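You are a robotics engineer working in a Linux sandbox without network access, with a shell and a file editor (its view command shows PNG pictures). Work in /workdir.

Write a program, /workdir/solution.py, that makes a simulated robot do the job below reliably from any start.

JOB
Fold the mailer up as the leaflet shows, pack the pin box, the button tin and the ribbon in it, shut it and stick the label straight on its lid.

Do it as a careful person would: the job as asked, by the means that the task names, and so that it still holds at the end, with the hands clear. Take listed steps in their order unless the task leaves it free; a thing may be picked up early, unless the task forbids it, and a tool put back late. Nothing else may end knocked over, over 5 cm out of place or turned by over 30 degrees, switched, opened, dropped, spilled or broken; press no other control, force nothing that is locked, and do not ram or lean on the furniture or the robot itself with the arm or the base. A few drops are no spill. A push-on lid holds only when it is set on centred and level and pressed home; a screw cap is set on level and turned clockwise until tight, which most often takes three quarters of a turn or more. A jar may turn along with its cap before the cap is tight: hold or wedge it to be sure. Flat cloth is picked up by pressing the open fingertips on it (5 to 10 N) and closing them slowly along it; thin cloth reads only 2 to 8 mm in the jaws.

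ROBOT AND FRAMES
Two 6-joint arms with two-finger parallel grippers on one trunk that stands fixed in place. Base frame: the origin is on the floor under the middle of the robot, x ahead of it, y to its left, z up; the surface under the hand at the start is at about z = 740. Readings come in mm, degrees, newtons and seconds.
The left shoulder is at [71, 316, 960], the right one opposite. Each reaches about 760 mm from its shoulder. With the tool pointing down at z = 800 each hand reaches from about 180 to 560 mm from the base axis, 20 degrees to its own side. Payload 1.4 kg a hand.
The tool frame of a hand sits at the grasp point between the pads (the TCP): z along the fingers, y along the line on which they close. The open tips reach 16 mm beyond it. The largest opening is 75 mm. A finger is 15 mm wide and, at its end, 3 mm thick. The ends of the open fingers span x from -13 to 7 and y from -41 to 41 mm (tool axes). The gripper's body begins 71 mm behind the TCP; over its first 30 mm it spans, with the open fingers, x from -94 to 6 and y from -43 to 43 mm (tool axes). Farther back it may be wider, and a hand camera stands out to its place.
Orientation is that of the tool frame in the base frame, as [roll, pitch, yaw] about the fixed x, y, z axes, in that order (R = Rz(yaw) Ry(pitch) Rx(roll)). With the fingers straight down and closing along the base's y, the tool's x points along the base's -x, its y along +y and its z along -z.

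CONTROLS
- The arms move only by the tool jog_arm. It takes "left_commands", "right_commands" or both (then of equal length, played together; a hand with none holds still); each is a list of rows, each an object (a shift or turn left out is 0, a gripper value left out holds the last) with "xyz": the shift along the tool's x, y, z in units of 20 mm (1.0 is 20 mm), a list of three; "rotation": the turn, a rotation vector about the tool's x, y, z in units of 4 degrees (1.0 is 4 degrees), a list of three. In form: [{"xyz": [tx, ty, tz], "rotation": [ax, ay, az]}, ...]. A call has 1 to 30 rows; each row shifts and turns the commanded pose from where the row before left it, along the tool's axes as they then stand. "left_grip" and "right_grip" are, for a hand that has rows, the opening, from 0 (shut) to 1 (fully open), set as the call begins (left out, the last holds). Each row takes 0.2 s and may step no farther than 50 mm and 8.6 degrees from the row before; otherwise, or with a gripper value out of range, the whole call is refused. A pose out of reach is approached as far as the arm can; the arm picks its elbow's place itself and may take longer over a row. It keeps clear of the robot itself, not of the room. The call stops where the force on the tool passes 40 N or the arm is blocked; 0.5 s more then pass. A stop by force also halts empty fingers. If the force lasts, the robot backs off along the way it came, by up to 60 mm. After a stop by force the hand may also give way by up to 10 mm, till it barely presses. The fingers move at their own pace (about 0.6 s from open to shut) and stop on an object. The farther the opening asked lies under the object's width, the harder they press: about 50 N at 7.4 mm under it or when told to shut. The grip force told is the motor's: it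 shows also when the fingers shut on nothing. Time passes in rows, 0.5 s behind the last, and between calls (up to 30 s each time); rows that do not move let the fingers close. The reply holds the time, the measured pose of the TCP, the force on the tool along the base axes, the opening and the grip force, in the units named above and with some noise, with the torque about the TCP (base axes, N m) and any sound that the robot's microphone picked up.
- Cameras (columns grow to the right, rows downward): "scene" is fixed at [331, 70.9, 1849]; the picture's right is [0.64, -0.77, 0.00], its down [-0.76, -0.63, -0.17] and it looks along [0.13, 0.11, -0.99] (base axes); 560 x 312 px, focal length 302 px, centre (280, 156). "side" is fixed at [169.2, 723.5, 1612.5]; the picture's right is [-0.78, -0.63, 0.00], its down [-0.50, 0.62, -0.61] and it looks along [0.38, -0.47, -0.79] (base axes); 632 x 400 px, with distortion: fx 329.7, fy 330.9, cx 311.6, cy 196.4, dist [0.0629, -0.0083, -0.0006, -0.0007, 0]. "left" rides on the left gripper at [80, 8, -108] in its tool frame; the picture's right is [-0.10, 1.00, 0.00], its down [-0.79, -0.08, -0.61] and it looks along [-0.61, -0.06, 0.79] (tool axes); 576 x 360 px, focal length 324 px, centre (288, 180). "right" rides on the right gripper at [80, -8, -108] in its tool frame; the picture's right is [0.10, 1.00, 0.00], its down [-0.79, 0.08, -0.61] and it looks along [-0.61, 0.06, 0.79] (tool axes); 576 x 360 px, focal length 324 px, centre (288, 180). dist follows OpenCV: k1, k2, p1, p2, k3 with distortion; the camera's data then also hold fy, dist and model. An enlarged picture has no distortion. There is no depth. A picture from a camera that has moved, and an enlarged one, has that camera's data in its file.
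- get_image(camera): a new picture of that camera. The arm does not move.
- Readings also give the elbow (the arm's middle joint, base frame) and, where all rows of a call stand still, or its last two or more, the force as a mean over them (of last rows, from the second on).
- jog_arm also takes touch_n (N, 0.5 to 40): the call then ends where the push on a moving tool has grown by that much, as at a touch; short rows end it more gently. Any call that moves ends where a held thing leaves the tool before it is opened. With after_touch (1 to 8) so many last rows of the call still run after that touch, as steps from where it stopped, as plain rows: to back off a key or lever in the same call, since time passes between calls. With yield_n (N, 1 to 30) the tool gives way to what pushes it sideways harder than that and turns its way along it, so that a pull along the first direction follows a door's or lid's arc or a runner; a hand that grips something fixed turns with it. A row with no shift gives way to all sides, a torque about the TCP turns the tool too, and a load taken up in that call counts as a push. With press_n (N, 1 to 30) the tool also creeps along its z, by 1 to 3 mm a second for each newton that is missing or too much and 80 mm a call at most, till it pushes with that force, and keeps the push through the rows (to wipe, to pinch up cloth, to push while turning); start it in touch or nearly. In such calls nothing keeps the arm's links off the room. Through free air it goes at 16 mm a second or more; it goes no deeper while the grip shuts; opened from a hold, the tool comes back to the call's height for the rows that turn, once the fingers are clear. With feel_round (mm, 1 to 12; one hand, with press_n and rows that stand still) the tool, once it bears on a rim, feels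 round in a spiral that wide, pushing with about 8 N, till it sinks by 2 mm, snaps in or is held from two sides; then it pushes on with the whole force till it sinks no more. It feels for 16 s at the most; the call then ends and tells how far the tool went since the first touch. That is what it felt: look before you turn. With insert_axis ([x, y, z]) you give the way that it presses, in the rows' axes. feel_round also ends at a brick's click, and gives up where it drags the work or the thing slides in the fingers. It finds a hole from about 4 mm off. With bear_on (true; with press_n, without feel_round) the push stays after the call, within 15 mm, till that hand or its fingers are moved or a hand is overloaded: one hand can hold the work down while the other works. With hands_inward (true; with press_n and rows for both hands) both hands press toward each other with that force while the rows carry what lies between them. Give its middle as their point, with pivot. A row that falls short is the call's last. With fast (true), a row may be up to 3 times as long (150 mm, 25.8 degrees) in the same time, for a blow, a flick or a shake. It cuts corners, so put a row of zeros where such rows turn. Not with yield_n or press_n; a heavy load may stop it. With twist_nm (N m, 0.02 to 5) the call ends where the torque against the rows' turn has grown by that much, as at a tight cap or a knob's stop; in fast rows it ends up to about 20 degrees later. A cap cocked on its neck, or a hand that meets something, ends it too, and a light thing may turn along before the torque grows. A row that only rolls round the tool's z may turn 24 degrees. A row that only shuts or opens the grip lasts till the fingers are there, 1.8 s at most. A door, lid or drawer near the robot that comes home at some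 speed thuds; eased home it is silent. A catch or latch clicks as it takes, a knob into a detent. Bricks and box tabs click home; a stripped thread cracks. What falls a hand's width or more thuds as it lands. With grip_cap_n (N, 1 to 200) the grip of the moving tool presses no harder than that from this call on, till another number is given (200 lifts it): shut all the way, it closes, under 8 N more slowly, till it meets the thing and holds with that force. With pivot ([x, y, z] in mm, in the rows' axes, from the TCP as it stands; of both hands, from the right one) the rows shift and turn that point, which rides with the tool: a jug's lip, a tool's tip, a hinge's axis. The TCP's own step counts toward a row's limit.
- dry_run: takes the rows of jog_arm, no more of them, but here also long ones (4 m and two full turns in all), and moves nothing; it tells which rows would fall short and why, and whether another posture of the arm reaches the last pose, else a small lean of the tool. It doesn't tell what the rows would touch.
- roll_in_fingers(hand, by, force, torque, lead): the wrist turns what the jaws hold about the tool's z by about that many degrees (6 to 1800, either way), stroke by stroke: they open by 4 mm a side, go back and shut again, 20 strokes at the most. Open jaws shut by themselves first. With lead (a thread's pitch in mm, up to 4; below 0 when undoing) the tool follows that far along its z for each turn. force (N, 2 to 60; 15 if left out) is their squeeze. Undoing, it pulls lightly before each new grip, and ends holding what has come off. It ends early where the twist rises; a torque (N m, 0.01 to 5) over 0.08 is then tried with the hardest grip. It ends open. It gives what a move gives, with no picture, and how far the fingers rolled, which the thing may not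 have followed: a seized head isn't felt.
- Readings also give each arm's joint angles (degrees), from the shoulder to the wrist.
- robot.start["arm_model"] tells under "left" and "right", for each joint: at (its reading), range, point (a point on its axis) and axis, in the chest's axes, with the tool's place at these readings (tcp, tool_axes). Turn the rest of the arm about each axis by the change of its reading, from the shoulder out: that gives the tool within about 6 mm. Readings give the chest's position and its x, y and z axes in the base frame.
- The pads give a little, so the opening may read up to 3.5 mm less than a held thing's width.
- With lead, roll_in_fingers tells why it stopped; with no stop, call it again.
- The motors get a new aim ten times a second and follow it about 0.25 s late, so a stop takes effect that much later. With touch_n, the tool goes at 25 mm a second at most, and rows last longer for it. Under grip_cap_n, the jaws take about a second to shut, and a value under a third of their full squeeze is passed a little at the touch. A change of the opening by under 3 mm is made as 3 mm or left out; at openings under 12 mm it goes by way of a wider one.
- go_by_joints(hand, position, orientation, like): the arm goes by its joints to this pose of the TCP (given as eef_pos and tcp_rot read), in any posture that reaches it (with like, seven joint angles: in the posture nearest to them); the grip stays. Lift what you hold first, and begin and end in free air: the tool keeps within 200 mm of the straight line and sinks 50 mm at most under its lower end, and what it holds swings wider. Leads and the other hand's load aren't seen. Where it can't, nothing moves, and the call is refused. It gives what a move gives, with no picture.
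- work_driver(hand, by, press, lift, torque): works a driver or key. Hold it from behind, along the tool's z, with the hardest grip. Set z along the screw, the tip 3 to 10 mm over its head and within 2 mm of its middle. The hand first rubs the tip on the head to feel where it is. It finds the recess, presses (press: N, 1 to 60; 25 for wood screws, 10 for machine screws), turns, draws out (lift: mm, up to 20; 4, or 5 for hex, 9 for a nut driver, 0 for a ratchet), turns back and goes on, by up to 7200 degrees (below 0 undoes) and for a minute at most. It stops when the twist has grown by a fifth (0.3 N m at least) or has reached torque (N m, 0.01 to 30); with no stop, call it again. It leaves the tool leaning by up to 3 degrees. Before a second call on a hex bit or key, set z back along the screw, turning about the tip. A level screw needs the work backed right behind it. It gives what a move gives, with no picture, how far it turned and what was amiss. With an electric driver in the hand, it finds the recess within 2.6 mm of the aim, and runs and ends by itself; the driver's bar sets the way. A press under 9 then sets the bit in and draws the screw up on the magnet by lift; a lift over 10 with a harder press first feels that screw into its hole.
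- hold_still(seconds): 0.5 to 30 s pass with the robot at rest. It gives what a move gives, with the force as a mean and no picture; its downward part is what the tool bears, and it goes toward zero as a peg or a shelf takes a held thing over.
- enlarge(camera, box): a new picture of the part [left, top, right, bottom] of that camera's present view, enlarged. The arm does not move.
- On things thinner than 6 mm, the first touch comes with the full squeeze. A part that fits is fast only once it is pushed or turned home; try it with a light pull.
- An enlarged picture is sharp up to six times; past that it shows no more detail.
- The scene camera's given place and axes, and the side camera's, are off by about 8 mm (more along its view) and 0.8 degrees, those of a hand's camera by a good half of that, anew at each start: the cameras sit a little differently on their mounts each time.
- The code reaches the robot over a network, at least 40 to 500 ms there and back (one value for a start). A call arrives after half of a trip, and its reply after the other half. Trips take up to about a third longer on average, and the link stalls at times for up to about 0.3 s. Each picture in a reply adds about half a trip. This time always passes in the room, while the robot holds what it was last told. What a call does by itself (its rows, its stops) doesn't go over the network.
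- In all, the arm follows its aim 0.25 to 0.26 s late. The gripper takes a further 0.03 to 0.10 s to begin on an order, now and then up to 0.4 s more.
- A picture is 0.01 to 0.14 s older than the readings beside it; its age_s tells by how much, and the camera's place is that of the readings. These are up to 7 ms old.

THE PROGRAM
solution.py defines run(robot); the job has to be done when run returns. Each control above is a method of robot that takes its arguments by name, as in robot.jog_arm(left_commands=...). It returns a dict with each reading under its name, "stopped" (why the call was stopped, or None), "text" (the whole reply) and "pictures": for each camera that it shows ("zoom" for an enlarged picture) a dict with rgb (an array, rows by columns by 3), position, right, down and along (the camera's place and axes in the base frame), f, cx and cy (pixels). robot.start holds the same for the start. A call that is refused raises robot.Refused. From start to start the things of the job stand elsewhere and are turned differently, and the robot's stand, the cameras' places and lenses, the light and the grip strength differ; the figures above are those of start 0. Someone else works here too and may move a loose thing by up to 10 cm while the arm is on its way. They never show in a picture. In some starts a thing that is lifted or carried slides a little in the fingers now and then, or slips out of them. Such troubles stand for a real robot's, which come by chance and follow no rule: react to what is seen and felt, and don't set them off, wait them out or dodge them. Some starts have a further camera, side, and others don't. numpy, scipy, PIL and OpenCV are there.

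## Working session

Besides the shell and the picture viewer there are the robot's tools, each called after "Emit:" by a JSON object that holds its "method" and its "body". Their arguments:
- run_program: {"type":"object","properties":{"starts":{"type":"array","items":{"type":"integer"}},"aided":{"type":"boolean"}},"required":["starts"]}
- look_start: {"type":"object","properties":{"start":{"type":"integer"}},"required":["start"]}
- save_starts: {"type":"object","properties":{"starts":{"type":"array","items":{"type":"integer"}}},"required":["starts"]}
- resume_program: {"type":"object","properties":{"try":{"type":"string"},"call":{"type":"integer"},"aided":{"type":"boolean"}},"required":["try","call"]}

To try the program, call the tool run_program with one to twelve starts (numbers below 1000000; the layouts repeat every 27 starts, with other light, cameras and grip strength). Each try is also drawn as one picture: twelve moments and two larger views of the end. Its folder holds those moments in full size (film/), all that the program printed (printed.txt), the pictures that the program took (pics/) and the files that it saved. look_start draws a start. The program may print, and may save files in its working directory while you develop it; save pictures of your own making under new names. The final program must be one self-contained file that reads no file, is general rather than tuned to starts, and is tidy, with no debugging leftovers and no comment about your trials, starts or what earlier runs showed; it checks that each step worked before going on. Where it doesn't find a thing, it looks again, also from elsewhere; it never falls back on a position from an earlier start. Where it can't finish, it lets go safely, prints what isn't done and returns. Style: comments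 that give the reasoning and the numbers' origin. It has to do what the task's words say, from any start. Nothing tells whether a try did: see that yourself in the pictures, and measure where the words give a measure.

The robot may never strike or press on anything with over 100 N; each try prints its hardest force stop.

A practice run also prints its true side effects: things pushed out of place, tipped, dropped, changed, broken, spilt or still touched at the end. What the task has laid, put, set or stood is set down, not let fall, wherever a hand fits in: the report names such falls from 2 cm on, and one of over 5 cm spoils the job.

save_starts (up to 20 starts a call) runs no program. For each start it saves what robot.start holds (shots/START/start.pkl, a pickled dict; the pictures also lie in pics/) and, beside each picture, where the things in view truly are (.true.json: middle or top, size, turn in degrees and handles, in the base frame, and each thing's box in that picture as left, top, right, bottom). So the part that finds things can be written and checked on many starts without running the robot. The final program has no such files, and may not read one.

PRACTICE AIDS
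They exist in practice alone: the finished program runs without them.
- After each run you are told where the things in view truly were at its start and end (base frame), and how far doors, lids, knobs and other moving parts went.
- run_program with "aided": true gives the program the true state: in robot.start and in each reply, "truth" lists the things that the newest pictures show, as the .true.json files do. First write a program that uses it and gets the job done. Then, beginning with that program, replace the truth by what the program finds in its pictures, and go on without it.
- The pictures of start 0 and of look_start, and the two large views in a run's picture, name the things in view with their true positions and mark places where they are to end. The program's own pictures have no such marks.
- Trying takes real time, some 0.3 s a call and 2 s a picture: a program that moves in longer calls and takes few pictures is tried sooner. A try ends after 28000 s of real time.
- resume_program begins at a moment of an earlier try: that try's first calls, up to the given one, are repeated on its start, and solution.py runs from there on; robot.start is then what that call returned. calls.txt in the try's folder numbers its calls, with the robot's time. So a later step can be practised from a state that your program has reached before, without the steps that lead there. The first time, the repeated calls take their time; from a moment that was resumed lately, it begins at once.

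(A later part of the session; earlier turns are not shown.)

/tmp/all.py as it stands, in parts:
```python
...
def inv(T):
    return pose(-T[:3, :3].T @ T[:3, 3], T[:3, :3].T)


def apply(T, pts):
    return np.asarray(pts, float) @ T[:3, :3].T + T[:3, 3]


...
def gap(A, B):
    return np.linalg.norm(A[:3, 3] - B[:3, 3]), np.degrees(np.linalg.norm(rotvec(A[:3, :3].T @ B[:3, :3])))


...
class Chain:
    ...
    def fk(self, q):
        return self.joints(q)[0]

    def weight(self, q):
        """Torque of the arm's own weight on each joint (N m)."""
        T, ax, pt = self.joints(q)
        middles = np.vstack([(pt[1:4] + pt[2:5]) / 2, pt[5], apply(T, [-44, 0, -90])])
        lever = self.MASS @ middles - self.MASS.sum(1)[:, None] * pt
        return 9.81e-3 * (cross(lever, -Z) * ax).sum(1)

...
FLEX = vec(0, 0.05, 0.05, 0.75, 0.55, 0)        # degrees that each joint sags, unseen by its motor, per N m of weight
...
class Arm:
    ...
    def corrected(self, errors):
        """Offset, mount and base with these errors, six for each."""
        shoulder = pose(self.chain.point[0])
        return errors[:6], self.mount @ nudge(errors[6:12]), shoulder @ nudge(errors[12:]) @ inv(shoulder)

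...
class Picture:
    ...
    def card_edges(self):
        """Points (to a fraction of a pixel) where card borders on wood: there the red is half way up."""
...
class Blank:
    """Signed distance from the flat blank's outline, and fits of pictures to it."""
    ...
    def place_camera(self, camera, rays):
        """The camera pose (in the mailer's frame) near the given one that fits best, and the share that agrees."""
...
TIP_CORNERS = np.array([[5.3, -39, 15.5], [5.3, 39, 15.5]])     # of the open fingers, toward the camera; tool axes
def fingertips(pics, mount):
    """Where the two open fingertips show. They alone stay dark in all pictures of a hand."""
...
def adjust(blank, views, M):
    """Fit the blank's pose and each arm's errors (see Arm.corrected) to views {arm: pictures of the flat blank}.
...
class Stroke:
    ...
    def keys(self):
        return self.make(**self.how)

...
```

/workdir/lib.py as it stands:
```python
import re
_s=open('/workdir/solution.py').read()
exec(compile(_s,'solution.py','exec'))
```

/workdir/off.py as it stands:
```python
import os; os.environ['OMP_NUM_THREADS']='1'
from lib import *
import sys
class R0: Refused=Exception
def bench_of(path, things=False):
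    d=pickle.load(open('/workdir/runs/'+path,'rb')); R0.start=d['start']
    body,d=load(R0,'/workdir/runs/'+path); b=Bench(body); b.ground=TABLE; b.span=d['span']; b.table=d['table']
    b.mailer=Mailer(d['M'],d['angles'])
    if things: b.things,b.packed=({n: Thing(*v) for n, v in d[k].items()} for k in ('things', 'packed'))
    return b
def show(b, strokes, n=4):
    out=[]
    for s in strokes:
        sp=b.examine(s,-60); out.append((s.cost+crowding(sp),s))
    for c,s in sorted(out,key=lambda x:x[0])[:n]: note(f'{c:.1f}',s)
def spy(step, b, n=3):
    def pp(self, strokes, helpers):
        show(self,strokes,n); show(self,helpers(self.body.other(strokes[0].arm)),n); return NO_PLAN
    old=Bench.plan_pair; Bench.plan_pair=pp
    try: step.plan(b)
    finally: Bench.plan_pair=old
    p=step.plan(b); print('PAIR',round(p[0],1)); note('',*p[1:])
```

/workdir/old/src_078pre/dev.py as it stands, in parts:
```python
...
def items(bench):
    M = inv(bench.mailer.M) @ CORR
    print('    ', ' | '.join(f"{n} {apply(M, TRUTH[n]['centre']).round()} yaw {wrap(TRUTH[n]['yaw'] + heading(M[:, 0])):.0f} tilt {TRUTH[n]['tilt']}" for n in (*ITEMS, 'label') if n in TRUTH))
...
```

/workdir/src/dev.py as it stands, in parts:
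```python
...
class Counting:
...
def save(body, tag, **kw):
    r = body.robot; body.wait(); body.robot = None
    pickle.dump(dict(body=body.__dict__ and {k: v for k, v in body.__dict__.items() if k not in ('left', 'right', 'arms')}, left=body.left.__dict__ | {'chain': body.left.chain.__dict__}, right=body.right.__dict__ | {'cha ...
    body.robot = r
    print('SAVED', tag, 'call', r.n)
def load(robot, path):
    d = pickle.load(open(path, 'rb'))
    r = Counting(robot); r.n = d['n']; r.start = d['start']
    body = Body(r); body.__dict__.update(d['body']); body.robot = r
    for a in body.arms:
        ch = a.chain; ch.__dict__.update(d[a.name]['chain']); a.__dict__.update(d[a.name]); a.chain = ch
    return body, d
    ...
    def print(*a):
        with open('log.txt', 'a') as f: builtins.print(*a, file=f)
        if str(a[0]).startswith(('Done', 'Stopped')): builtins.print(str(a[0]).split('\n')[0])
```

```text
truly, at the start (base frame, mm): mailer middle [471.0, 67.0, 741.0], turned -111.0 degrees; pin box middle [381.0, 319.0, 756.0], turned 67.0 degrees; mailer inside top [475.0, 66.0, 743.0], turned -111.0 degrees; button tin middle [449.0, 281.0, 756.0], turned 49.0 degrees; ribbon middle [313.0, 357.0, 756.0], turned 81.0 degrees; label middle [668.0, -270.0, 815.0], turned -75.0 degrees; mailer right inner wall middle [402.0, -111.0, 741.0], turned to -0.0 degrees (shut 90.0, open 0.0); mailer right front ear middle [358.0, -8.0, 741.0], turned to -0.0 degrees (shut 90.0, open 0.0); mailer right wall top middle [414.0, -80.0, 741.0], turned to -0.0 degrees (shut 90.0, open 0.0); mailer right outer wall middle [426.0, -49.0, 741.0], turned to -0.0 degrees (shut 90.0, open 0.0); parts board middle [381.0, 319.0, 744.0], turned 61.0 degrees; mailer right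 back ear middle [504.0, -65.0, 741.0], turned to 0.0 degrees (shut 90.0, open 0.0); mailer front wall middle [397.0, 96.0, 741.0], turned to 0.0 degrees (shut 90.0, open 0.0); mailer left front ear middle [439.0, 199.0, 741.0], turned to -0.0 degrees (shut 90.0, open 0.0); mailer back wall middle [546.0, 38.0, 741.0], turned to -0.0 degrees (shut 90.0, open 0.0); mailer right lid wing middle [580.0, -87.0, 741.0], turned to 0.0 degrees (shut 90.0, open 0.0)
truly, at the end (base frame, mm): mailer middle [471.0, 67.0, 741.0], turned -111.0 degrees; pin box middle [381.0, 319.0, 756.0], turned 67.0 degrees; mailer inside top [475.0, 66.0, 743.0], turned -111.0 degrees; button tin middle [449.0, 281.0, 756.0], turned 49.0 degrees; ribbon middle [313.0, 357.0, 756.0], turned 81.0 degrees; label middle [668.0, -270.0, 815.0], turned -75.0 degrees; parts board middle [381.0, 319.0, 744.0], turned 61.0 degrees; mailer left front ear middle [439.0, 199.0, 741.0], turned to -0.0 degrees (shut 90.0, open 0.0); mailer right inner wall middle [402.0, -111.0, 741.0], turned to -0.0 degrees (shut 90.0, open 0.0); mailer left inner wall middle [540.0, 245.0, 741.0], turned to -0.0 degrees (shut 90.0, open 0.0); mailer right wall top middle [414.0, -80.0, 741.0], turned to -0.0 degrees (shut 90.0, open 0.0); mailer left wall top middle [528.0, 214.0, 741.0], turned to -0.0 degrees (shut 90.0, open 0.0); mailer left outer wall middle [516.0, 183.0, 741.0], turned to -0.0 degrees (shut 90.0, open 0.0); mailer right outer wall middle [426.0, -49.0, 741.0], turned to -0.0 degrees (shut 90.0, open 0.0); mailer front wall middle [397.0, 96.0, 741.0], turned to 0.0 degrees (shut 90.0, open 0.0); mailer right back ear middle [504.0, -65.0, 741.0], turned to 0.0 degrees (shut 90.0, open 0.0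)
truly, parts that move: mailer right inner wall turns from 90 (shut) to 0 (open) degrees: -0 at the start, -0 to -0 on the way, -0 at the end; mailer right front ear turns from 90 (shut) to 0 (open) degrees: -0 at the start, -0 to -0 on the way, -0 at the end; mailer right wall top turns from 90 (shut) to 0 (open) degrees: -0 at the start, -0 to -0 on the way, -0 at the end; mailer right outer wall turns from 90 (shut) to 0 (open) degrees: -0 at the start, -0 to -0 on the way, -0 at the end; mailer right back ear turns from 90 (shut) to 0 (open) degrees: 0 at the start, 0 to 0 on the way, 0 at the end; mailer front wall turns from 90 (shut) to 0 (open) degrees: 0 at the start, 0 to 0 on the way, 0 at the end; mailer left front ear turns from 90 (shut) to 0 (open) degrees: -0 at the start, -0 to -0 on the way, -0 at the end; mailer back wall turns from 90 (shut) to 0 (open) degrees: -0 at the start, -0 to -0 on the way, -0 at the end
Done: the mailer is folded, packed, shut and labelled.

start 205: the program ran to its end; ended at 132 s after 77 calls; force stops 0; side effects: none; picture: runs/085_start205/film.png
truly, at the start (base frame, mm): mailer middle [300.0, 124.0, 741.0], turned -87.0 degrees; pin box middle [498.0, 426.0, 756.0], turned 108.0 degrees; mailer inside top [304.0, 124.0, 743.0], turned -87.0 degrees; button tin middle [574.0, 443.0, 756.0], turned 90.0 degrees; ribbon middle [422.0, 410.0, 756.0], turned 122.0 degrees; label middle [448.0, -204.0, 815.0], turned -91.0 degrees; mailer right outer wall middle [307.0, 0.0, 741.0], turned to -0.0 degrees (shut 90.0, open 0.0); mailer right wall top middle [309.0, -34.0, 741.0], turned to -0.0 degrees (shut 90.0, open 0.0); mailer right front ear middle [228.0, 9.0, 741.0], turned to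 -0.0 degrees (shut 90.0, open 0.0); mailer right inner wall middle [310.0, -66.0, 741.0], turned to -0.0 degrees (shut 90.0, open 0.0); mailer right back ear middle [384.0, 17.0, 741.0], turned to 0.0 degrees (shut 90.0, open 0.0); mailer front wall middle [221.0, 120.0, 741.0], turned to 0.0 degrees (shut 90.0, open 0.0); mailer left inner wall middle [291.0, 315.0, 741.0], turned to -0.0 degrees (shut 90.0, open 0.0); mailer back wall middle [380.0, 128.0, 741.0], turned to -0.0 degrees (shut 90.0, open 0.0); mailer left wall top middle [292.0, 282.0, 741.0], turned to -0.0 degrees (shut 90.0, open 0.0); mailer right lid wing middle [463.0, 28.0, 741.0], turned to 0.0 degrees (shut 90.0, open 0.0)
truly, at the end (base frame, mm): mailer middle [300.0, 124.0, 741.0], turned -87.0 degrees; pin box middle [498.0, 426.0, 756.0], turned 108.0 degrees; mailer inside top [304.0, 124.0, 743.0], turned -87.0 degrees; button tin middle [574.0, 443.0, 756.0], turned 90.0 degrees; ribbon middle [422.0, 410.0, 756.0], turned 122.0 degrees; label middle [448.0, -204.0, 815.0], turned -91.0 degrees; mailer left inner wall middle [291.0, 315.0, 741.0], turned to -0.0 degrees (shut 90.0, open 0.0); mailer left wall top middle [292.0, 282.0, 741.0], turned to -0.0 degrees (shut 90.0, open 0.0); mailer left outer wall middle [294.0, 248.0, 741.0], turned to -0.0 degrees (shut 90.0, open 0.0); mailer left back ear middle [373.0, 239.0, 741.0], turned to 0.0 degrees (shut 90.0, open 0.0); mailer left front ear middle [217.0, 231.0, 741.0], turned to -0.0 degrees (shut 90.0, open 0.0); mailer left lid wing middle [452.0, 236.0, 741.0], turned to 0.0 degrees (shut 90.0, open 0.0); label feeder middle [491.0, -205.0, 777.0], turned -91.0 degrees; parts board middle [498.0, 426.0, 744.0],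 turned 102.0 degrees; mailer right inner wall middle [310.0, -66.0, 741.0], turned to -0.0 degrees (shut 90.0, open 0.0); mailer back wall middle [380.0, 128.0, 741.0], turned to -0.0 degrees (shut 90.0, open 0.0)
truly, parts that move: mailer right outer wall turns from 90 (shut) to 0 (open) degrees: -0 at the start, -0 to -0 on the way, -0 at the end; mailer right wall top turns from 90 (shut) to 0 (open) degrees: -0 at the start, -0 to -0 on the way, -0 at the end; mailer right front ear turns from 90 (shut) to 0 (open) degrees: -0 at the start, -0 to -0 on the way, -0 at the end; mailer right inner wall turns from 90 (shut) to 0 (open) degrees: -0 at the start, -0 to -0 on the way, -0 at the end; mailer right back ear turns from 90 (shut) to 0 (open) degrees: 0 at the start, 0 to 0 on the way, 0 at the end; mailer front wall turns from 90 (shut) to 0 (open) degrees: 0 at the start, 0 to 0 on the way, 0 at the end; mailer left inner wall turns from 90 (shut) to 0 (open) degrees: -0 at the start, -0 to -0 on the way, -0 at the end; mailer back wall turns from 90 (shut) to 0 (open) degrees: -0 at the start, -0 to -0 on the way, -0 at the end
Done: the mailer is folded, packed, shut and labelled.

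start 206: the program ran to its end; ended at 160 s after 76 calls; force stops 0; side effects: none; picture: runs/085_start206/film.png
truly, at the start (base frame, mm): mailer middle [478.0, -97.0, 741.0], turned -44.0 degrees; pin box middle [571.0, 300.0, 756.0], turned 54.0 degrees; mailer inside top [481.0, -94.0, 743.0], turned -44.0 degrees; button tin middle [629.0, 248.0, 756.0], turned 36.0 degrees; ribbon middle [513.0, 352.0, 756.0], turned 68.0 degrees; label middle [577.0, -338.0, 815.0], turned -120.0 degrees; mailer right front ear middle [504.0, -230.0, 741.0], turned to -0.0 degrees (shut 90.0, open 0.0); mailer front wall middle [423.0, -154.0, 741.0], turned to 0.0 degrees (shut 90.0, open 0.0); label feeder middle [614.0, -360.0, 777.0], turned -120.0 degrees; parts board middle [571.0, 300.0, 744.0], turned 48.0 degrees
truly, at the end (base frame, mm): mailer middle [478.0, -97.0, 741.0], turned -44.0 degrees; pin box middle [571.0, 300.0, 756.0], turned 54.0 degrees; mailer inside top [481.0, -94.0, 743.0], turned -44.0 degrees; button tin middle [629.0, 248.0, 756.0], turned 36.0 degrees; ribbon middle [513.0, 352.0, 756.0], turned 68.0 degrees; label middle [577.0, -338.0, 815.0], turned -120.0 degrees; parts board middle [571.0, 300.0, 744.0], turned 48.0 degrees; label feeder middle [614.0, -360.0, 777.0], turned -120.0 degrees; mailer right front ear middle [504.0, -230.0, 741.0], turned to -0.0 degrees (shut 90.0, open 0.0); mailer left inner wall middle [341.0, 36.0, 741.0], turned to -0.0 degrees (shut 90.0, open 0.0); mailer left lid wing middle [513.0, 88.0, 741.0], turned to 0.0 degrees (shut 90.0, open 0.0); mailer front wall middle [423.0, -154.0, 741.0], turned to 0.0 degrees (shut 90.0, open 0.0); mailer left back ear middle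 [453.0, 37.0, 741.0], turned to 0.0 degrees (shut 90.0, open 0.0); mailer left wall top middle [365.0, 13.0, 741.0], turned to -0.0 degrees (shut 90.0, open 0.0); mailer left outer wall middle [389.0, -10.0, 741.0], turned to -0.0 degrees (shut 90.0, open 0.0); mailer right outer wall middle [567.0, -183.0, 741.0], turned to -0.0 degrees (shut 90.0, open 0.0)
truly, parts that move: mailer right front ear turns from 90 (shut) to 0 (open) degrees: -0 at the start, -0 to -0 on the way, -0 at the end; mailer front wall turns from 90 (shut) to 0 (open) degrees: 0 at the start, 0 to 0 on the way, 0 at the end; mailer left inner wall turns from 90 (shut) to 0 (open) degrees: -0 at the start, -0 to -0 on the way, -0 at the end; mailer left lid wing turns from 90 (shut) to 0 (open) degrees: 0 at the start, 0 to 0 on the way, 0 at the end; mailer left back ear turns from 90 (shut) to 0 (open) degrees: 0 at the start, 0 to 0 on the way, 0 at the end; mailer left wall top turns from 90 (shut) to 0 (open) degrees: -0 at the start, -0 to -0 on the way, -0 at the end; mailer left outer wall turns from 90 (shut) to 0 (open) degrees: -0 at the start, -0 to -0 on the way, -0 at the end; mailer right outer wall turns from 90 (shut) to 0 (open) degrees: -0 at the start, -0 to -0 on the way, -0 at the end
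Done: the mailer is folded, packed, shut and labelled.

start 207: the program ran to its end; ended at 138 s after 76 calls; force stops 0; side effects: none; picture: runs/085_start207/film.png
truly, at the start (base frame, mm): mailer middle [432.0, -18.0, 741.0], turned -117.0 degrees; pin box middle [456.0, 371.0, 756.0], turned -31.0 degrees; mailer inside top [435.0, -20.0, 743.0], turned -117.0 degrees; button tin middle [409.0, 308.0, 756.0], turned -49.0 degrees; ribbon middle [503.0, 433.0, 756.0], turned -17.0 degrees; label middle [479.0, -276.0, 815.0], turned -94.0 degrees; mailer right inner wall middle [346.0, -189.0, 741.0], turned to -0.0 degrees (shut 90.0, open 0.0); label feeder middle [522.0, -279.0, 777.0], turned -94.0 degrees; mailer left front ear middle [412.0, 116.0, 741.0], turned to -0.0 degrees (shut 90.0, open 0.0); parts board middle [456.0, 371.0, 744.0], turned -37.0 degrees; mailer right wall top middle [361.0, -159.0, 741.0], turned to -0.0 degrees (shut 90.0, open 0.0); mailer right outer wall middle [376.0, -129.0, 741.0], turned to -0.0 degrees (shut 90.0, open 0.0); mailer left inner wall middle [517.0, 153.0, 741.0], turned to -0.0 degrees (shut 90.0, open 0.0); mailer left wall top middle [503.0, 123.0, 741.0], turned to -0.0 degrees (shut 90.0, open 0.0); mailer front wall middle [361.0, 17.0, 741.0], turned to 0.0 degrees (shut 90.0, open 0.0); mailer right back ear middle [452.0, -153.0, 741.0], turned to 0.0 degrees (shut 90.0, open 0.0)
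truly, at the end (base frame, mm): mailer middle [432.0, -18.0, 741.0], turned -117.0 degrees; pin box middle [456.0, 371.0, 756.0], turned -31.0 degrees; mailer inside top [435.0, -20.0, 743.0], turned -117.0 degrees; button tin middle [409.0, 308.0, 756.0], turned -49.0 degrees; ribbon middle [503.0, 433.0, 756.0], turned -17.0 degrees; label middle [479.0, -276.0, 815.0], turned -94.0 degrees; parts board middle [456.0, 371.0, 744.0], turned -37.0 degrees; label feeder middle [522.0, -279.0, 777.0], turned -94.0 degrees; mailer right inner wall middle [346.0, -189.0, 741.0], turned to -0.0 degrees (shut 90.0, open 0.0); mailer right wall top middle [361.0, -159.0, 741.0], turned to -0.0 degrees (shut 90.0, open 0.0); mailer right outer wall middle [376.0, -129.0, 741.0], turned to -0.0 degrees (shut 90.0, open 0.0); mailer left front ear middle [412.0, 116.0, 741.0], turned to -0.0 degrees (shut 90.0, open 0.0); mailer right back ear middle [452.0, -153.0, 741.0], turned to 0.0 degrees (shut 90.0, open 0.0); mailer right lid wing middle [526.0, -182.0, 741.0], turned to 0.0 degrees (shut 90.0, open 0.0); mailer left inner wall middle [517.0, 153.0, 741.0], turned to -0.0 degrees (shut 90.0, open 0.0); mailer left wall top middle [503.0, 123.0, 741.0], turned to -0.0 degrees (shut 90.0, open 0.0)
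truly, parts that move: mailer right inner wall turns from 90 (shut) to 0 (open) degrees: -0 at the start, -0 to -0 on the way, -0 at the end; mailer left front ear turns from 90 (shut) to 0 (open) degrees: -0 at the start, -0 to -0 on the way, -0 at the end; mailer right wall top turns from 90 (shut) to 0 (open) degrees: -0 at the start, -0 to -0 on the way, -0 at the end; mailer right outer wall turns from 90 (shut) to 0 (open) degrees: -0 at the start, -0 to -0 on the way, -0 at the end; mailer left inner wall turns from 90 (shut) to 0 (open) degrees: -0 at the start, -0 to -0 on the way, -0 at the end; mailer left wall top turns from 90 (shut) to 0 (open) degrees: -0 at the start, -0 to -0 on the way, -0 at the end; mailer front wall turns from 90 (shut) to 0 (open) degrees: 0 at the start, 0 to 0 on the way, 0 at the end; mailer right back ear turns from 90 (shut) to 0 (open) degrees: 0 at the start, 0 to 0 on the way, 0 at the end
Done: the mailer is folded, packed, shut and labelled.

start 208: the program ran to its end; ended at 133 s after 76 calls; force stops 0; side effects: none; picture: runs/085_start208/film.png
truly, at the start (base frame, mm): mailer middle [359.0, 32.0, 741.0], turned -83.0 degrees; pin box middle [530.0, 335.0, 756.0], turned -36.0 degrees; mailer inside top [363.0, 33.0, 743.0], turned -83.0 degrees; button tin middle [478.0, 277.0, 756.0], turned -54.0 degrees; ribbon middle [582.0, 393.0, 756.0], turned -22.0 degrees; label middle [545.0, -230.0, 815.0], turned -114.0 degrees; mailer right front ear middle [295.0, -88.0, 741.0], turned to -0.0 degrees (shut 90.0, open 0.0); mailer front wall middle [281.0, 23.0, 741.0], turned to 0.0 degrees (shut 90.0, open 0.0); mailer right outer wall middle [374.0, -91.0, 741.0], turned to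 -0.0 degrees (shut 90.0, open 0.0); mailer right wall top middle [378.0, -124.0, 741.0], turned to -0.0 degrees (shut 90.0, open 0.0); mailer right inner wall middle [382.0, -157.0, 741.0], turned to -0.0 degrees (shut 90.0, open 0.0); mailer right back ear middle [450.0, -69.0, 741.0], turned to 0.0 degrees (shut 90.0, open 0.0); mailer left front ear middle [268.0, 133.0, 741.0], turned to -0.0 degrees (shut 90.0, open 0.0); mailer back wall middle [438.0, 42.0, 741.0], turned to -0.0 degrees (shut 90.0, open 0.0); mailer left outer wall middle [344.0, 155.0, 741.0], turned to -0.0 degrees (shut 90.0, open 0.0); mailer left wall top middle [340.0, 189.0, 741.0], turned to -0.0 degrees (shut 90.0, open 0.0)
truly, at the end (base frame, mm): mailer middle [359.0, 32.0, 741.0], turned -83.0 degrees; pin box middle [530.0, 335.0, 756.0], turned -36.0 degrees; mailer inside top [363.0, 33.0, 743.0], turned -83.0 degrees; button tin middle [478.0, 277.0, 756.0], turned -54.0 degrees; ribbon middle [582.0, 393.0, 756.0], turned -22.0 degrees; label middle [545.0, -230.0, 815.0], turned -114.0 degrees; mailer right inner wall middle [382.0, -157.0, 741.0], turned to -0.0 degrees (shut 90.0, open 0.0); mailer right wall top middle [378.0, -124.0, 741.0], turned to -0.0 degrees (shut 90.0, open 0.0); mailer left inner wall middle [336.0, 222.0, 741.0], turned to -0.0 degrees (shut 90.0, open 0.0); mailer right outer wall middle [374.0, -91.0, 741.0], turned to -0.0 degrees (shut 90.0, open 0.0); mailer right front ear middle [295.0, -88.0, 741.0], turned to -0.0 degrees (shut 90.0, open 0.0); mailer left wall top middle [340.0, 189.0, 741.0], turned to -0.0 degrees (shut 90.0, open 0.0); mailer left outer wall middle [344.0, 155.0, 741.0], turned to -0.0 degrees (shut 90.0, open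 0.0); mailer right back ear middle [450.0, -69.0, 741.0], turned to 0.0 degrees (shut 90.0, open 0.0); parts board middle [530.0, 335.0, 744.0], turned -42.0 degrees; mailer left front ear middle [268.0, 133.0, 741.0], turned to -0.0 degrees (shut 90.0, open 0.0)
truly, parts that move: mailer right front ear turns from 90 (shut) to 0 (open) degrees: -0 at the start, -0 to -0 on the way, -0 at the end; mailer front wall turns from 90 (shut) to 0 (open) degrees: 0 at the start, 0 to 0 on the way, 0 at the end; mailer right outer wall turns from 90 (shut) to 0 (open) degrees: -0 at the start, -0 to -0 on the way, -0 at the end; mailer right wall top turns from 90 (shut) to 0 (open) degrees: -0 at the start, -0 to -0 on the way, -0 at the end; mailer right inner wall turns from 90 (shut) to 0 (open) degrees: -0 at the start, -0 to -0 on the way, -0 at the end; mailer right back ear turns from 90 (shut) to 0 (open) degrees: 0 at the start, 0 to 0 on the way, 0 at the end; mailer left front ear turns from 90 (shut) to 0 (open) degrees: -0 at the start, -0 to -0 on the way, -0 at the end; mailer back wall turns from 90 (shut) to 0 (open) degrees: -0 at the start, -0 to -0 on the way, -0 at the end
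Done: the mailer is folded, packed, shut and labelled.

start 209: the program ran to its end; ended at 131 s after 77 calls; force stops 0; side effects: none; picture: runs/085_start209/film.png
truly, at the start (base frame, mm): mailer middle [258.0, 156.0, 741.0], turned -104.0 degrees; pin box middle [458.0, 446.0, 756.0], turned 62.0 degrees; mailer inside top [262.0, 155.0, 743.0], turned -104.0 degrees; button tin middle [523.0, 403.0, 756.0], turned 44.0 degrees; ribbon middle [394.0, 489.0, 756.0], turned 76.0 degrees; label middle [415.0, -150.0, 815.0], turned -85.0 degrees; mailer right back ear middle [307.0, 29.0, 741.0], turned to 0.0 degrees (shut 90.0, open 0.0); mailer right outer wall middle [228.0, 36.0, 741.0], turned to -0.0 degrees (shut 90.0, open 0.0); mailer right wall top middle [220.0, 3.0, 741.0], turned to -0.0 degrees (shut 90.0, open 0.0); mailer left inner wall middle [305.0, 341.0, 741.0], turned to -0.0 degrees (shut 90.0, open 0.0); mailer right inner wall middle [212.0, -29.0, 741.0], turned to -0.0 degrees (shut 90.0, open 0.0); mailer left wall top middle [297.0, 309.0, 741.0], turned to -0.0 degrees (shut 90.0, open 0.0); mailer right lid wing middle [385.0, 17.0, 741.0], turned to 0.0 degrees (shut 90.0, open 0.0); mailer left outer wall middle [288.0, 277.0, 741.0], turned to -0.0 degrees (shut 90.0, open 0.0); mailer left back ear middle [361.0, 245.0, 741.0], turned to 0.0 degrees (shut 90.0, open 0.0); parts board middle [458.0, 446.0, 744.0], turned 56.0 degrees
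truly, at the end (base frame, mm): mailer middle [258.0, 156.0, 741.0], turned -104.0 degrees; pin box middle [458.0, 446.0, 756.0], turned 62.0 degrees; mailer inside top [262.0, 155.0, 743.0], turned -104.0 degrees; button tin middle [523.0, 403.0, 756.0], turned 44.0 degrees; ribbon middle [394.0, 489.0, 756.0], turned 76.0 degrees; label middle [415.0, -150.0, 815.0], turned -85.0 degrees; mailer left inner wall middle [305.0, 341.0, 741.0], turned to -0.0 degrees (shut 90.0, open 0.0); mailer left wall top middle [297.0, 309.0, 741.0], turned to -0.0 degrees (shut 90.0, open 0.0); mailer left outer wall middle [288.0, 277.0, 741.0], turned to -0.0 degrees (shut 90.0, open 0.0); mailer left front ear middle [210.0, 283.0, 741.0], turned to -0.0 degrees (shut 90.0, open 0.0); mailer left back ear middle [361.0, 245.0, 741.0], turned to 0.0 degrees (shut 90.0, open 0.0); mailer front wall middle [181.0, 175.0, 741.0], turned to 0.0 degrees (shut 90.0, open 0.0); mailer left lid wing middle [436.0, 219.0, 741.0], turned to 0.0 degrees (shut 90.0, open 0.0); mailer back wall middle [335.0, 137.0, 741.0], turned to -0.0 degrees (shut 90.0, open 0.0); parts board middle [458.0, 446.0, 744.0], turned 56.0 degrees; label feeder middle [458.0, -147.0, 777.0], turned -85.0 degrees
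truly, parts that move: mailer right back ear turns from 90 (shut) to 0 (open) degrees: 0 at the start, 0 to 0 on the way, 0 at the end; mailer right outer wall turns from 90 (shut) to 0 (open) degrees: -0 at the start, -0 to -0 on the way, -0 at the end; mailer right wall top turns from 90 (shut) to 0 (open) degrees: -0 at the start, -0 to -0 on the way, -0 at the end; mailer left inner wall turns from 90 (shut) to 0 (open) degrees: -0 at the start, -0 to -0 on the way, -0 at the end; mailer right inner wall turns from 90 (shut) to 0 (open) degrees: -0 at the start, -0 to -0 on the way, -0 at the end; mailer left wall top turns from 90 (shut) to 0 (open) degrees: -0 at the start, -0 to -0 on the way, -0 at the end; mailer right lid wing turns from 90 (shut) to 0 (open) degrees: 0 at the start, 0 to 0 on the way, 0 at the end; mailer left outer wall turns from 90 (shut) to 0 (open) degrees: -0 at the start, -0 to -0 on the way, -0 at the end
Done: the mailer is folded, packed, shut and labelled.
```

```bash
cd /workdir; for d in runs/085_*; do echo -n "${d#*start} "; grep -a -E "^calibrated|^scene" $d/log.txt | sed 's/calibrated True \[.*\] [-0-9.]* //; s/scene //' | tr -s ' \n' ' '; echo; done; cat > t1.py <<'E'
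from off import *
import glob, lib
from multiprocessing import Pool
from PIL import Image
def get(f):
    d=pickle.load(open(f,'rb')); R0.start=d['start']; body,d=load(R0,f); views={}
    for arm,ps in zip(body.arms,d['views']):
        views[arm]=[]
        for s in ps: p=Picture.__new__(Picture); p.__dict__.update(s); views[arm].append(p)
    return body,views,d
if __name__=='__main__':
  ims=[]
  for f in sorted(glob.glob('runs/085*/views.pkl')):
    body,views,d=get(f); out=[]
    for arm in body.arms:
        t=fingertips(views[arm],arm.mount); c=apply(inv(arm.mount),TIP_CORNERS); p=views[arm][0]; n=p.centre+p.f*c[:,:2]/c[:,2:]
        out.append((t-n).ravel().round() if t is not None else None)
        g=np.uint8(np.percentile([p.rgb for p in views[arm]],80,axis=0)).copy()
        for a,(x,y) in zip(t,np.int32(n)):
            cv2.circle(g,tuple(np.int32(a).tolist()),1,(255,0,0),-1); ims.append(g[y-40:y+50,x-45:x+45])
    print(f[14:17],*out)
  Image.fromarray(np.vstack([np.hstack(ims[i:i+12]) for i in range(0,48,12)])).save('m1.png')
E
cp t1.py tcal.py; python3 t1.py
```

```text
113 2.29 0.82 [ 1.2 -1. -11. ] corr [ 2.9 -8.3 0. ] -1.56 
119 2.57 0.78 [-6. -2. 19.8] corr [-6.9 12.4 0. ] 2.03 
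200 1.6 0.79 [ 0.4 8.4 -0.7] corr [-7.9 12.6 0. ] 1.97 
201 0.96 0.68 [ -0.6 5.7 -15.2] corr [-12.5 -1.1 0. ] -0.31 
202 3.12 0.87 [ 0.5 -1.4 -3.4] corr [2.7 1.9 0. ] 0.31 
203 1.03 0.83 [-3.6 2.2 -4.5] corr [-2.5 2. 0. ] 0.24 
204 1.01 0.74 [-1.3 -3.6 3.1] corr [-0.4 -3.3 0. ] -0.55 
205 1.88 0.87 [-1.4 1.3 -2.8] corr [-9.1 -7.2 0. ] -1.19 
206 0.99 0.51 [-0. -2.5 -9. ] corr [ 0.9 -1.1 0. ] -0.44 
207 1.27 0.66 [ 7.3 -3.5 -2.7] corr [12.7 -0.6 0. ] 0.05 
208 0.91 0.69 [ 8.4 -3.1 -5.6] corr [-1.6 0.5 0. ] 0.14 
209 0.88 0.8 [2.3 0.3 1.2] corr [-5.8 2.1 0. ] -0.15 
113 [14. -6.  7. -4.] [-5. -4. -1. -3.]
119 [-10.  12.  -4.   9.] [ 1.  7. 10.  7.]
200 [-1. 11.  5. 10.] [ 2. -5.  2. -4.]
201 [-1. -9.  9. -9.] [-4. -4.  5. -2.]
202 [ 3. -7.  8. -7.] [-8.  0. -0.  3.]
203 [ 4. -8. -0. -7.] [-8.  5. -9.  4.]
204 [-4.  7. -2.  8.] [-19.   0. -14.   1.]
205 [ 6. -2. 16. -2.] [-2.  8. -1.  7.]
206 [ 6. -2.  7. -1.] [-0. -1. -0.  0.]
207 [-11.  -3. -10.  -3.] [ 3. 14. -8. 11.]
208 [ -3.  -4. -11.  -4.] [ 2.  2. -4.  2.]
209 [-15.   4. -13.   3.] [ 2. -6. -3. -5.]
```

View /workdir/m1.png

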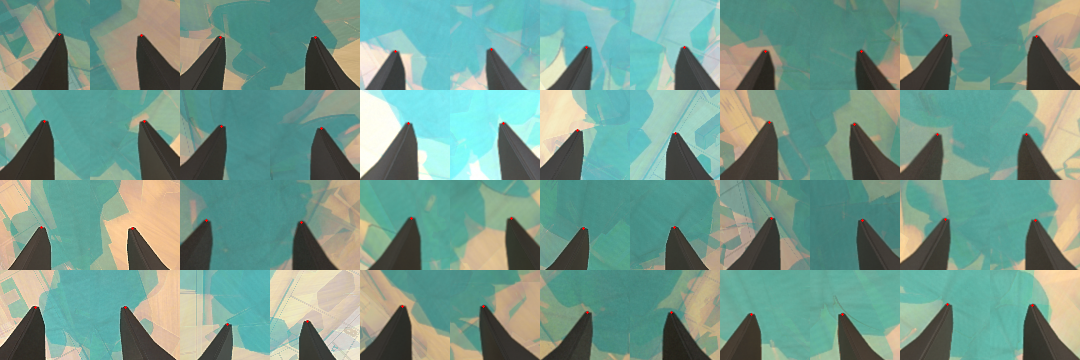

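```bash
cd /workdir && cat > t1.py <<'E'
from tcal import *
G=adjust.__globals__; ls=G['least_squares']; last=[None]
def spy_ls(*a,**k): last[0]=ls(*a,**k); return last[0]
G['least_squares']=spy_ls
def one(f):
    body,views,d=get(f); M,e,mis=adjust(Blank(),views,d['M']); r=last[0].fun[36:]
    s=f"{f[14:17]} {mis:.2f} "+str({c:[k for k in p if k in('dist','fy')] for c,p in d['start']['pictures'].items() if 'dist' in p})+f' n={len(r)} prior {np.abs(last[0].fun[:36]).max():.1f}'
    if len(r)==116: s+='\n   '+' | '.join(' '.join(f'{np.linalg.norm(a[i:i+6]):.0f}' for i in range(0,58,6)) for a in (r[:58],r[58:]))
    else: s+='\n  big '+str([(i,round(x)) for i,x in enumerate(r) if abs(x)>4])
    return s
for s in Pool(2).map(one,sorted(glob.glob('runs/085*/views.pkl'))): print(s)
E
python3 t1.py
```

```text
113 2.29 {'side': ['fy', 'dist']} n=116 prior 3.3
   1 4 3 1 3 2 2 3 2 2 | 7 13 7 3 3 3 19 2 5 1
119 2.57 {'side': ['fy', 'dist']} n=116 prior 2.5
   4 4 20 3 2 3 3 3 3 2 | 4 2 5 1 20 3 3 2 2 2
200 1.60 {'side': ['fy', 'dist']} n=116 prior 2.4
   3 3 2 2 2 3 2 1 4 3 | 4 3 1 3 2 4 15 3 2 1
201 0.96 {'side': ['fy', 'dist']} n=110 prior 1.6
  big []
202 3.12 {'side': ['fy', 'dist']} n=116 prior 1.5
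   4 5 3 7 2 2 35 4 5 2 | 4 1 4 2 2 5 2 2 1 1
203 1.03 {'side': ['fy', 'dist']} n=110 prior 1.0
  big [(102, 5)]
204 1.01 {'side': ['fy', 'dist']} n=98 prior 2.0
  big []
205 1.88 {'side': ['fy', 'dist']} n=110 prior 2.8
  big [(70, -15), (71, -5), (88, 8), (89, 4)]
206 0.99 {'side': ['fy', 'dist']} n=110 prior 1.3
  big []
207 1.27 {'side': ['fy', 'dist']} n=98 prior 2.2
  big [(89, 7), (93, 5)]
208 0.91 {'side': ['fy', 'dist']} n=110 prior 1.1
  big []
209 0.88 {'side': ['fy', 'dist']} n=104 prior 2.2
  big []
```

```bash
cd /workdir && cat > t1.py <<'E'
from tcal import *
def one(f):
    body,views,d=get(f); bl=Blank(); M,es,mis=adjust(bl,views,d['M']); s=f"{f[14:17]} {mis:.2f}"
    for arm,e in zip(body.arms,es):
        offset,mount,base=arm.corrected(e)
        for i,pic in enumerate(views[arm]):
            rays=pic.rays(pic.card_edges()); rays=rays[::max(1,len(rays)//350)]
            if len(rays)<100: s+=f'\n  {arm.name}{i} few'; continue
            C=inv(M)@base@arm.chain.fk(pic.q+FLEX*arm.chain.weight(pic.q)+offset)@mount
            c0,g0=bl.place_camera(inv(d['M'])@pic.T,rays); c1,g1=bl.place_camera(C,rays)
            if gap(c0,C)[0]>4 or g0.mean()<0.6:
                D=inv(C)@c1
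                s+=f'\n  {arm.name}{i} {g0.mean():.2f} {np.round(gap(c0,C),1)} -> {g1.mean():.2f} {D[:3,3]} {np.degrees(cv2.Rodrigues(D[:3,:3])[0].ravel())} w {arm.chain.weight(pic.q)}'
    return s
for s in Pool(2).map(one,[f'runs/085_start{n}/views.pkl' for n in (113,119,200,202,205,207)]): print(s)
E
python3 t1.py
```

```text
113 2.29
  right0 0.91 [4.1 0.3] -> 0.91 [ 0.1 -3.5 -2. ] [-0.  -0.2  0.3] w [ 0.   8.6  4.9  0.4 -0.2  0. ]
  right1 0.90 [6.1 0.6] -> 0.90 [2.5 2.3 5.1] [-0.4  0.4 -0.1] w [ 0.  11.8  4.9  0.3  0.  -0. ]
  right6 0.81 [9.  0.8] -> 0.81 [-0.4 -7.2 -5.4] [ 0.6  0.2 -0.4] w [ 0.  11.9  4.8  0.4  0.  -0. ]
119 2.57
  left2 0.99 [9.6 0.9] -> 0.99 [-4.7  3.9  7.4] [-0.1 -0.9  0.2] w [ 0.  11.4  4.8  0.2  0.  -0. ]
  right4 0.92 [7.7 1.6] -> 0.92 [ 1.5 -3.   7. ] [ 1.2  0.9 -0.4] w [ 0.  12.3  5.   0.3  0.2 -0. ]
200 1.60
  right6 0.96 [6.3 1.1] -> 0.96 [ 1.3 -4.7  4. ] [ 0.4 -0.5 -0.9] w [ 0.  12.2  5.   0.3  0.4  0. ]
202 3.12
  left3 0.79 [4.  0.9] -> 0.79 [0.6 4.  0.5] [0.9 0.  0. ] w [ 0.   9.6  4.2 -0.2 -0.4 -0. ]
  left6 0.82 [16.2  3.7] -> 0.82 [15.8 -3.5 -0.3] [-1.  -3.5  0.2] w [ 0.   5.9  4.3  0.9  0.2 -0. ]
205 1.88
  left4 0.37 [54.1 11.7] -> 0.37 [ 22.1 -49.4   1.8] [-10.5  -4.5  -2.3] w [ 0.   6.6  3.3 -0.4  0.2 -0. ]
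  right3 0.89 [8.3 0.4] -> 0.89 [ 7.8  2.4 -1.7] [-0.3  0.3  0.1] w [ 0.  12.1  5.   0.3 -0.3 -0. ]
  right6 0.85 [4.8 0.3] -> 0.85 [-4.4 -2.  -0.1] [ 0.3  0.  -0.1] w [ 0.  11.   4.8  0.1  0.3 -0. ]
207 1.27
  left1 0.24 [77.  16.4] -> 0.62 [1.  1.1 0.2] [0.  0.1 0.2] w [0.  5.1 5.1 0.9 0.  0. ]
  left3 0.23 [108.1  18.9] -> 0.62 [-0.2 -0.5  0.5] [ 0.3  0.1 -0.2] w [ 0.  10.9  4.9  0.2 -0.1  0. ]
  left5 0.16 [66.9 20.9] -> 0.65 [-1.1 -0.3  0.7] [ 0.   0.3 -0.1] w [ 0.   7.6  4.9  0.4 -0.1 -0. ]
  right8 0.89 [4.1 0.6] -> 0.89 [ 0.4 -3.8  1.5] [ 0.3 -0.  -0.6] w [ 0.  11.9  4.9  0.3 -0.1  0. ]
```

```bash
cd /workdir && sed -n 112,198p src/arm.py; cat > t1.py <<'E'
from tcal import *
def one(f):
    body,views,d=get(f); bl=Blank(); M,es,mis=adjust(bl,views,d['M']); s=f"{f[14:17]} {mis:.2f}"
    for arm,e in zip(body.arms,es):
        offset,mount,base=arm.corrected(e)
        for i,pic in enumerate(views[arm]):
            rays=pic.rays(pic.card_edges()); rays=rays[::max(1,len(rays)//350)]
            cam=lambda dq: inv(M)@base@arm.chain.fk(pic.q+dq+FLEX*arm.chain.weight(pic.q)+offset)@mount
            c1,g1=bl.place_camera(cam(0),rays)
            if gap(c1,cam(0))[0]>5:
                def res(dq): D=inv(cam(dq))@c1; return np.r_[D[:3,3],4*np.degrees(cv2.Rodrigues(D[:3,:3])[0].ravel()),0.7*dq]
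                s+=f'\n  {arm.name}{i} dq {least_squares(res,np.zeros(6)).x} q {pic.q.round()} came {(pic.q-views[arm][i-1].q).round()}'
    return s
for s in Pool(2).map(one,[f'runs/085_start{n}/views.pkl' for n in (113,119,200,202,205)]): print(s)
E
python3 t1.py
```

```text
        T, ax, pt = self.chain.joints(q)
        return q + cross(ax, apply(T, TIP * Z + contact) - pt) @ push / 1000 * (np.degrees(1 / STIFF) + GIVE)

    def force_for(self, shift):
        """By how much the push has to grow to shift a free fingertip that far."""
        T, ax, pt = self.chain.joints(self.q)
        J = cross(ax, apply(T, TIP * Z + self.contact) - pt)
        return np.linalg.solve(J.T / STIFF @ J / 1000, shift)

    def send(self, fast=False):
        self.wanted = self.strained(self.aim_q, self.push, self.contact)
        T = self.chain.fk(np.clip(self.wanted + self.lead, self.chain.lo + 0.3, self.chain.hi - 0.3))
        d, a = gap(self.sent, T)
        T = between(self.sent, T, min(1, (3 if fast else 1) / max(d / 49.5, a / 8.5, 0.1)))
        D, self.sent = inv(self.sent) @ T, T
        return {'xyz': (D[:3, 3] / 20).tolist(), 'rotation': (np.degrees(rotvec(D[:3, :3])) / 4).tolist()}


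class Body:
    """Both arms and the cameras."""

    def __init__(self, robot):
        self.robot = robot
        self.left, self.right = Arm('left', robot.start), Arm('right', robot.start)
        self.arms = (self.left, self.right)
        self.overhead = Picture(robot.start['pictures']['scene']).T
        self.heard = ''

    def other(self, arm):
        return self.left if arm is self.right else self.right

    def take(self, reply):
        for arm in self.arms:
            arm.read(reply)
        self.heard += ''.join(line for line in reply['text'].splitlines() if line.startswith('heard'))
        return reply

    def play(self, paths, **options):
        """Run the paths {arm: motor angles} together.

        Card that springs out of the jaws stops a call, and so may the jolt when it gives under a push; then go on."""
        n, first, jolts = max(map(len, paths.values())), 0, 0
        while first < n:
            args, last = dict(options), min(n, first + 30)
            for arm, path in paths.items():
                args[arm.name + '_commands'] = [arm.row(path[min(i, len(path) - 1)], options.get('fast')) for i in range(first, last)]
                args[arm.name + '_grip'] = arm.grip
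            reply = self.take(self.robot.jog_arm(**args))
            stop = re.search(r'row (\d+) \((\w+) hand\): the (held thing|force)', reply['text'])
            jolts += bool(stop) and stop[3] == 'force'
            if stop and (stop[3] != 'force' or jolts < 3 and np.linalg.norm(getattr(self, stop[2]).push) > 10):
                self.anchor(*self.arms)
                paths = {arm: paths.get(arm, [arm.aim_q]) for arm in self.arms}
                last, n = first + int(stop[1]) - 1, n + 2
            elif reply['stopped'] or 'out of reach' in reply['text']:
                self.anchor(*self.arms)
                for arm in self.arms:
                    arm.resync()
                raise Trouble('an arm was stopped on its way')
            first = last

    def anchor(self, *arms):
        """After a stop the robot aims at wherever it was just then. Rows are relative, so give it a known aim."""
        for arm in arms:
            arm.sent = arm.reading
            self.take(self.robot.go_by_joints(hand=arm.name, position=arm.sent[:3, 3].tolist(), like=np.insert(arm.q, 2, 0).tolist(),
                                              orientation=Rot.from_matrix(arm.sent[:3, :3]).as_euler('xyz', degrees=True).tolist()))

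    def wait(self, seconds=0.5):
        self.take(self.robot.hold_still(seconds=seconds))

    def settle(self, *arms, within=0.8):
        """In free air: work off what friction has left between the fingertips and their aim."""
        for _ in range(5):
            off = [arm for arm in arms if gap(arm.now, arm.aim)[0] > within]
            if not off:
                return
            for arm in off:
                miss = arm.aim_q - arm.q
                back = (miss * arm.lead < 0) & (np.abs(miss) > 0.07)
                arm.lead = np.clip(np.where(back, 0.8 * STICK * np.sign(miss), arm.lead + miss), -2.5, 2.5)
            self.take(self.robot.jog_arm(**{arm.name + '_commands': [arm.send(), {}] for arm in off}))

    def eye(self, camera):
        arm = getattr(self, camera, None)
        return arm.tool(arm.q) @ arm.mount if arm else self.overhead

113 2.29
  right1 dq [ 0.6 -0.4  1.  -0.3 -0.4  0.3] q [ 44.  63.  28.  81.  87. -76.] came [-26.  35. -65.  36. -25.   0.]
  right6 dq [ 0.8 -0.3  0.8  0.2 -0.3  0.1] q [47. 65. 19. 83. 89. 60.] came [ -2.  26. -51.  10.  -9.  15.]
119 2.57
  left2 dq [ 0.9 -1.2  2.9 -0.8 -0.1  0.4] q [ 24.  57.  36.  82.  89. -86.] came [-16.  50. -97.  84. -22.   8.]
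  right4 dq [ 0.6  1.5 -1.5  0.2 -0.6 -0.4] q [37. 70. 25. 75. 64. 24.] came [ -3.  37. -54.  25. -32.  13.]
200 1.60
  right6 dq [ 0.6  1.3 -1.6  0.7 -0.3  0. ] q [34. 68. 35. 68. 49. 96.] came [-13.  16. -11.  -6. -28.  43.]
202 3.12
  left6 dq [ 0.6 -0.9  3.9 -5.8  1.4 -0.7] q [ 33.  12. 136.  -7.  61.  95.] came [ 11. -37.  63. -79.  -0.  24.]
205 1.88
  left4 dq [  5.3 -14.1  13.3 -11.5   4.1   8.1] q [  5.  25. 116.  61.  66.  53.] came [-66.  -6.  25. -10. -60.  90.]
  right3 dq [ 0.7 -1.1  2.2 -0.4 -0.4  0.9] q [ 65.  66.  31.  73. 117. -34.] came [  4.  46. -79.  49.   9.  39.]
```

```bash
cd /workdir && cat > t1.py <<'E'
from tcal import *
import json
for n in (113,119,200,202,205):
    body,views,d=get(f'runs/085_start{n}/views.pkl')
    for arm in body.arms:
        js=[f for f in sorted(glob.glob(f'runs/085_start{n}/pics/*_{arm.name}.json'))][1:10]
        print(n,arm.name,[float(round(np.linalg.norm((arm.chain.fk(p.q)@arm.mount)[:3,3]-json.load(open(j))['position']),1)) for p,j in zip(views[arm],js)])
print(d['start'].keys())
E
python3 t1.py; sed -n 1,40p src/arm.py; sed -n 88,111p src/arm.py; grep -n "def get_image" -A6 dry.py;  grep -n "look\b" dry.py
```

```text
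113 left [0.6, 0.4, 0.6, 0.5, 0.4, 0.2, 0.6, 0.4, 0.5]
113 right [0.3, 0.2, 0.2, 0.3, 0.2, 0.1, 0.6, 0.2, 0.3]
119 left [0.3, 0.3, 0.3, 0.4, 0.5, 0.3, 0.4, 0.2, 0.3]
119 right [0.4, 0.5, 0.4, 0.3, 0.1, 0.3, 0.2, 0.2, 0.2]
200 left [0.3, 0.3, 0.0, 0.1, 0.3, 0.2, 0.1, 0.2, 0.2]
200 right [0.4, 0.5, 0.3, 0.7, 0.5, 0.3, 0.4, 0.6, 0.7]
202 left [0.4, 0.2, 0.4, 0.5, 0.2, 0.3, 0.6, 0.3, 0.3]
202 right [0.3, 0.3, 0.4, 0.6, 0.3, 0.7, 0.6, 0.9, 0.5]
205 left [0.6, 0.5, 0.5, 0.5, 0.6, 0.3, 0.5, 0.4, 0.5]
205 right [0.2, 0.5, 0.5, 0.2, 0.1, 0.3, 0.1, 0.3, 0.2]
dict_keys(['stopped', 'text', 'time', 'left_eef_pos', 'left_tcp_rot', 'left_force', 'left_moment', 'left_width', 'left_grip_force', 'left_joint angles', 'left_elbow', 'right_eef_pos', 'right_tcp_rot', 'right_force', 'right_moment', 'right_width', 'right_grip_force', 'right_joint angles', 'right_elbow', 'chest position', 'chest axes', 'truth', 'pictures', 'arm_model'])


# ---------------------------------------------------------------------------------------------- the arms

TIP = 16.0                                      # the fingertips lie this far beyond the TCP
FLEX = vec(0, 0.05, 0.05, 0.75, 0.55, 0)        # degrees that each joint sags, unseen by its motor, per N m of weight
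GIVE = vec(0.06, 0.06, 0.06, 0.42, 0.42, 0.42)  # the same per N m of push, from pressing a fingertip on the table
STICK = vec(0.28, 0.65, 0.45, 0.38, 0.40, 0.45)  # degrees by which friction lets each joint trail its aim
STIFF = vec(80, 80, 80, 10, 10, 10)             # N m per radian between a joint and its aim


class Arm:
    """One arm. Poses are those of the point between the fingertips, where it truly is (see calibrate)."""

    def __init__(self, name, start):
        self.name = name
        self.side = 1 if name == 'right' else -1
        self.chain = Chain(start['arm_model'][name], np.array(start['chest position']))
        self.offset = np.zeros(6)               # error of each motor's zero, degrees
        self.base = np.eye(4)                   # error of the place where it is bolted on
        self.read(start)
        self.mount = inv(self.reading) @ Picture(start['pictures'][name]).T
        self.grip = 1.0
        self.load = 0                           # how far beyond the fingertips the middle of a carried thing lies
        self.contact = np.zeros(3)              # where the hand pushes, from between the fingertips in tool axes
        self.resync()

    def read(self, reply):
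        n = self.name
        self.reading = pose(reply[n + '_eef_pos'], Rot.from_euler('xyz', reply[n + '_tcp_rot'], degrees=True).as_matrix())
        self.q = self.chain.ik(self.reading, np.array(reply[n + '_joint angles'])[Chain.REAL])[0]
        self.force = np.array(reply.get(n + '_mean force', reply[n + '_force']))
        self.width = reply[n + '_width']

    def resync(self):
        """The robot takes its present pose as its aim at the start and after a stop."""
        self.sent, self.aim_q, self.lead = self.reading.copy(), self.q.copy(), np.zeros(6)
        self.wanted = self.q.copy()
        self.push = np.zeros(3)                 # force that the fingertips are to put on what they touch, N

            if left < 0.5:
                break
        return best

    def watching(self, target, place):
        """Motor angles that bring the camera near place and show it the target clear of the fingers, 15 degrees off its axis."""
        def misses(q):
            camera = self.tool(q) @ self.mount
            return np.r_[camera[:3, 3] - place, 2000 * (unit(apply(inv(camera), target)) - vec(0, -sin(15), cos(15))), 0.05 * q]
        return least_squares(misses, vec(-30, 0, 95, 70, 55, -70), bounds=(self.chain.lo + 6, self.chain.hi - 6), max_nfev=25).x

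    def room(self, q):
        return np.min(np.r_[q - self.chain.lo, self.chain.hi - q])

    def row(self, q, fast=False):
        """The jog row toward q. Each joint is aimed ahead by its friction, in the way that it last moved."""
        if len(q) > 6:
            q, self.push = q[:6], q[6:]
        self.lead = np.clip(self.lead + 6 * (q - self.aim_q), -STICK, STICK)
        self.aim_q = q
        return self.send(fast)

    def strained(self, q, push, contact):
        """The angles to aim the soft joints at, so that they stand at q and push with that force."""
```

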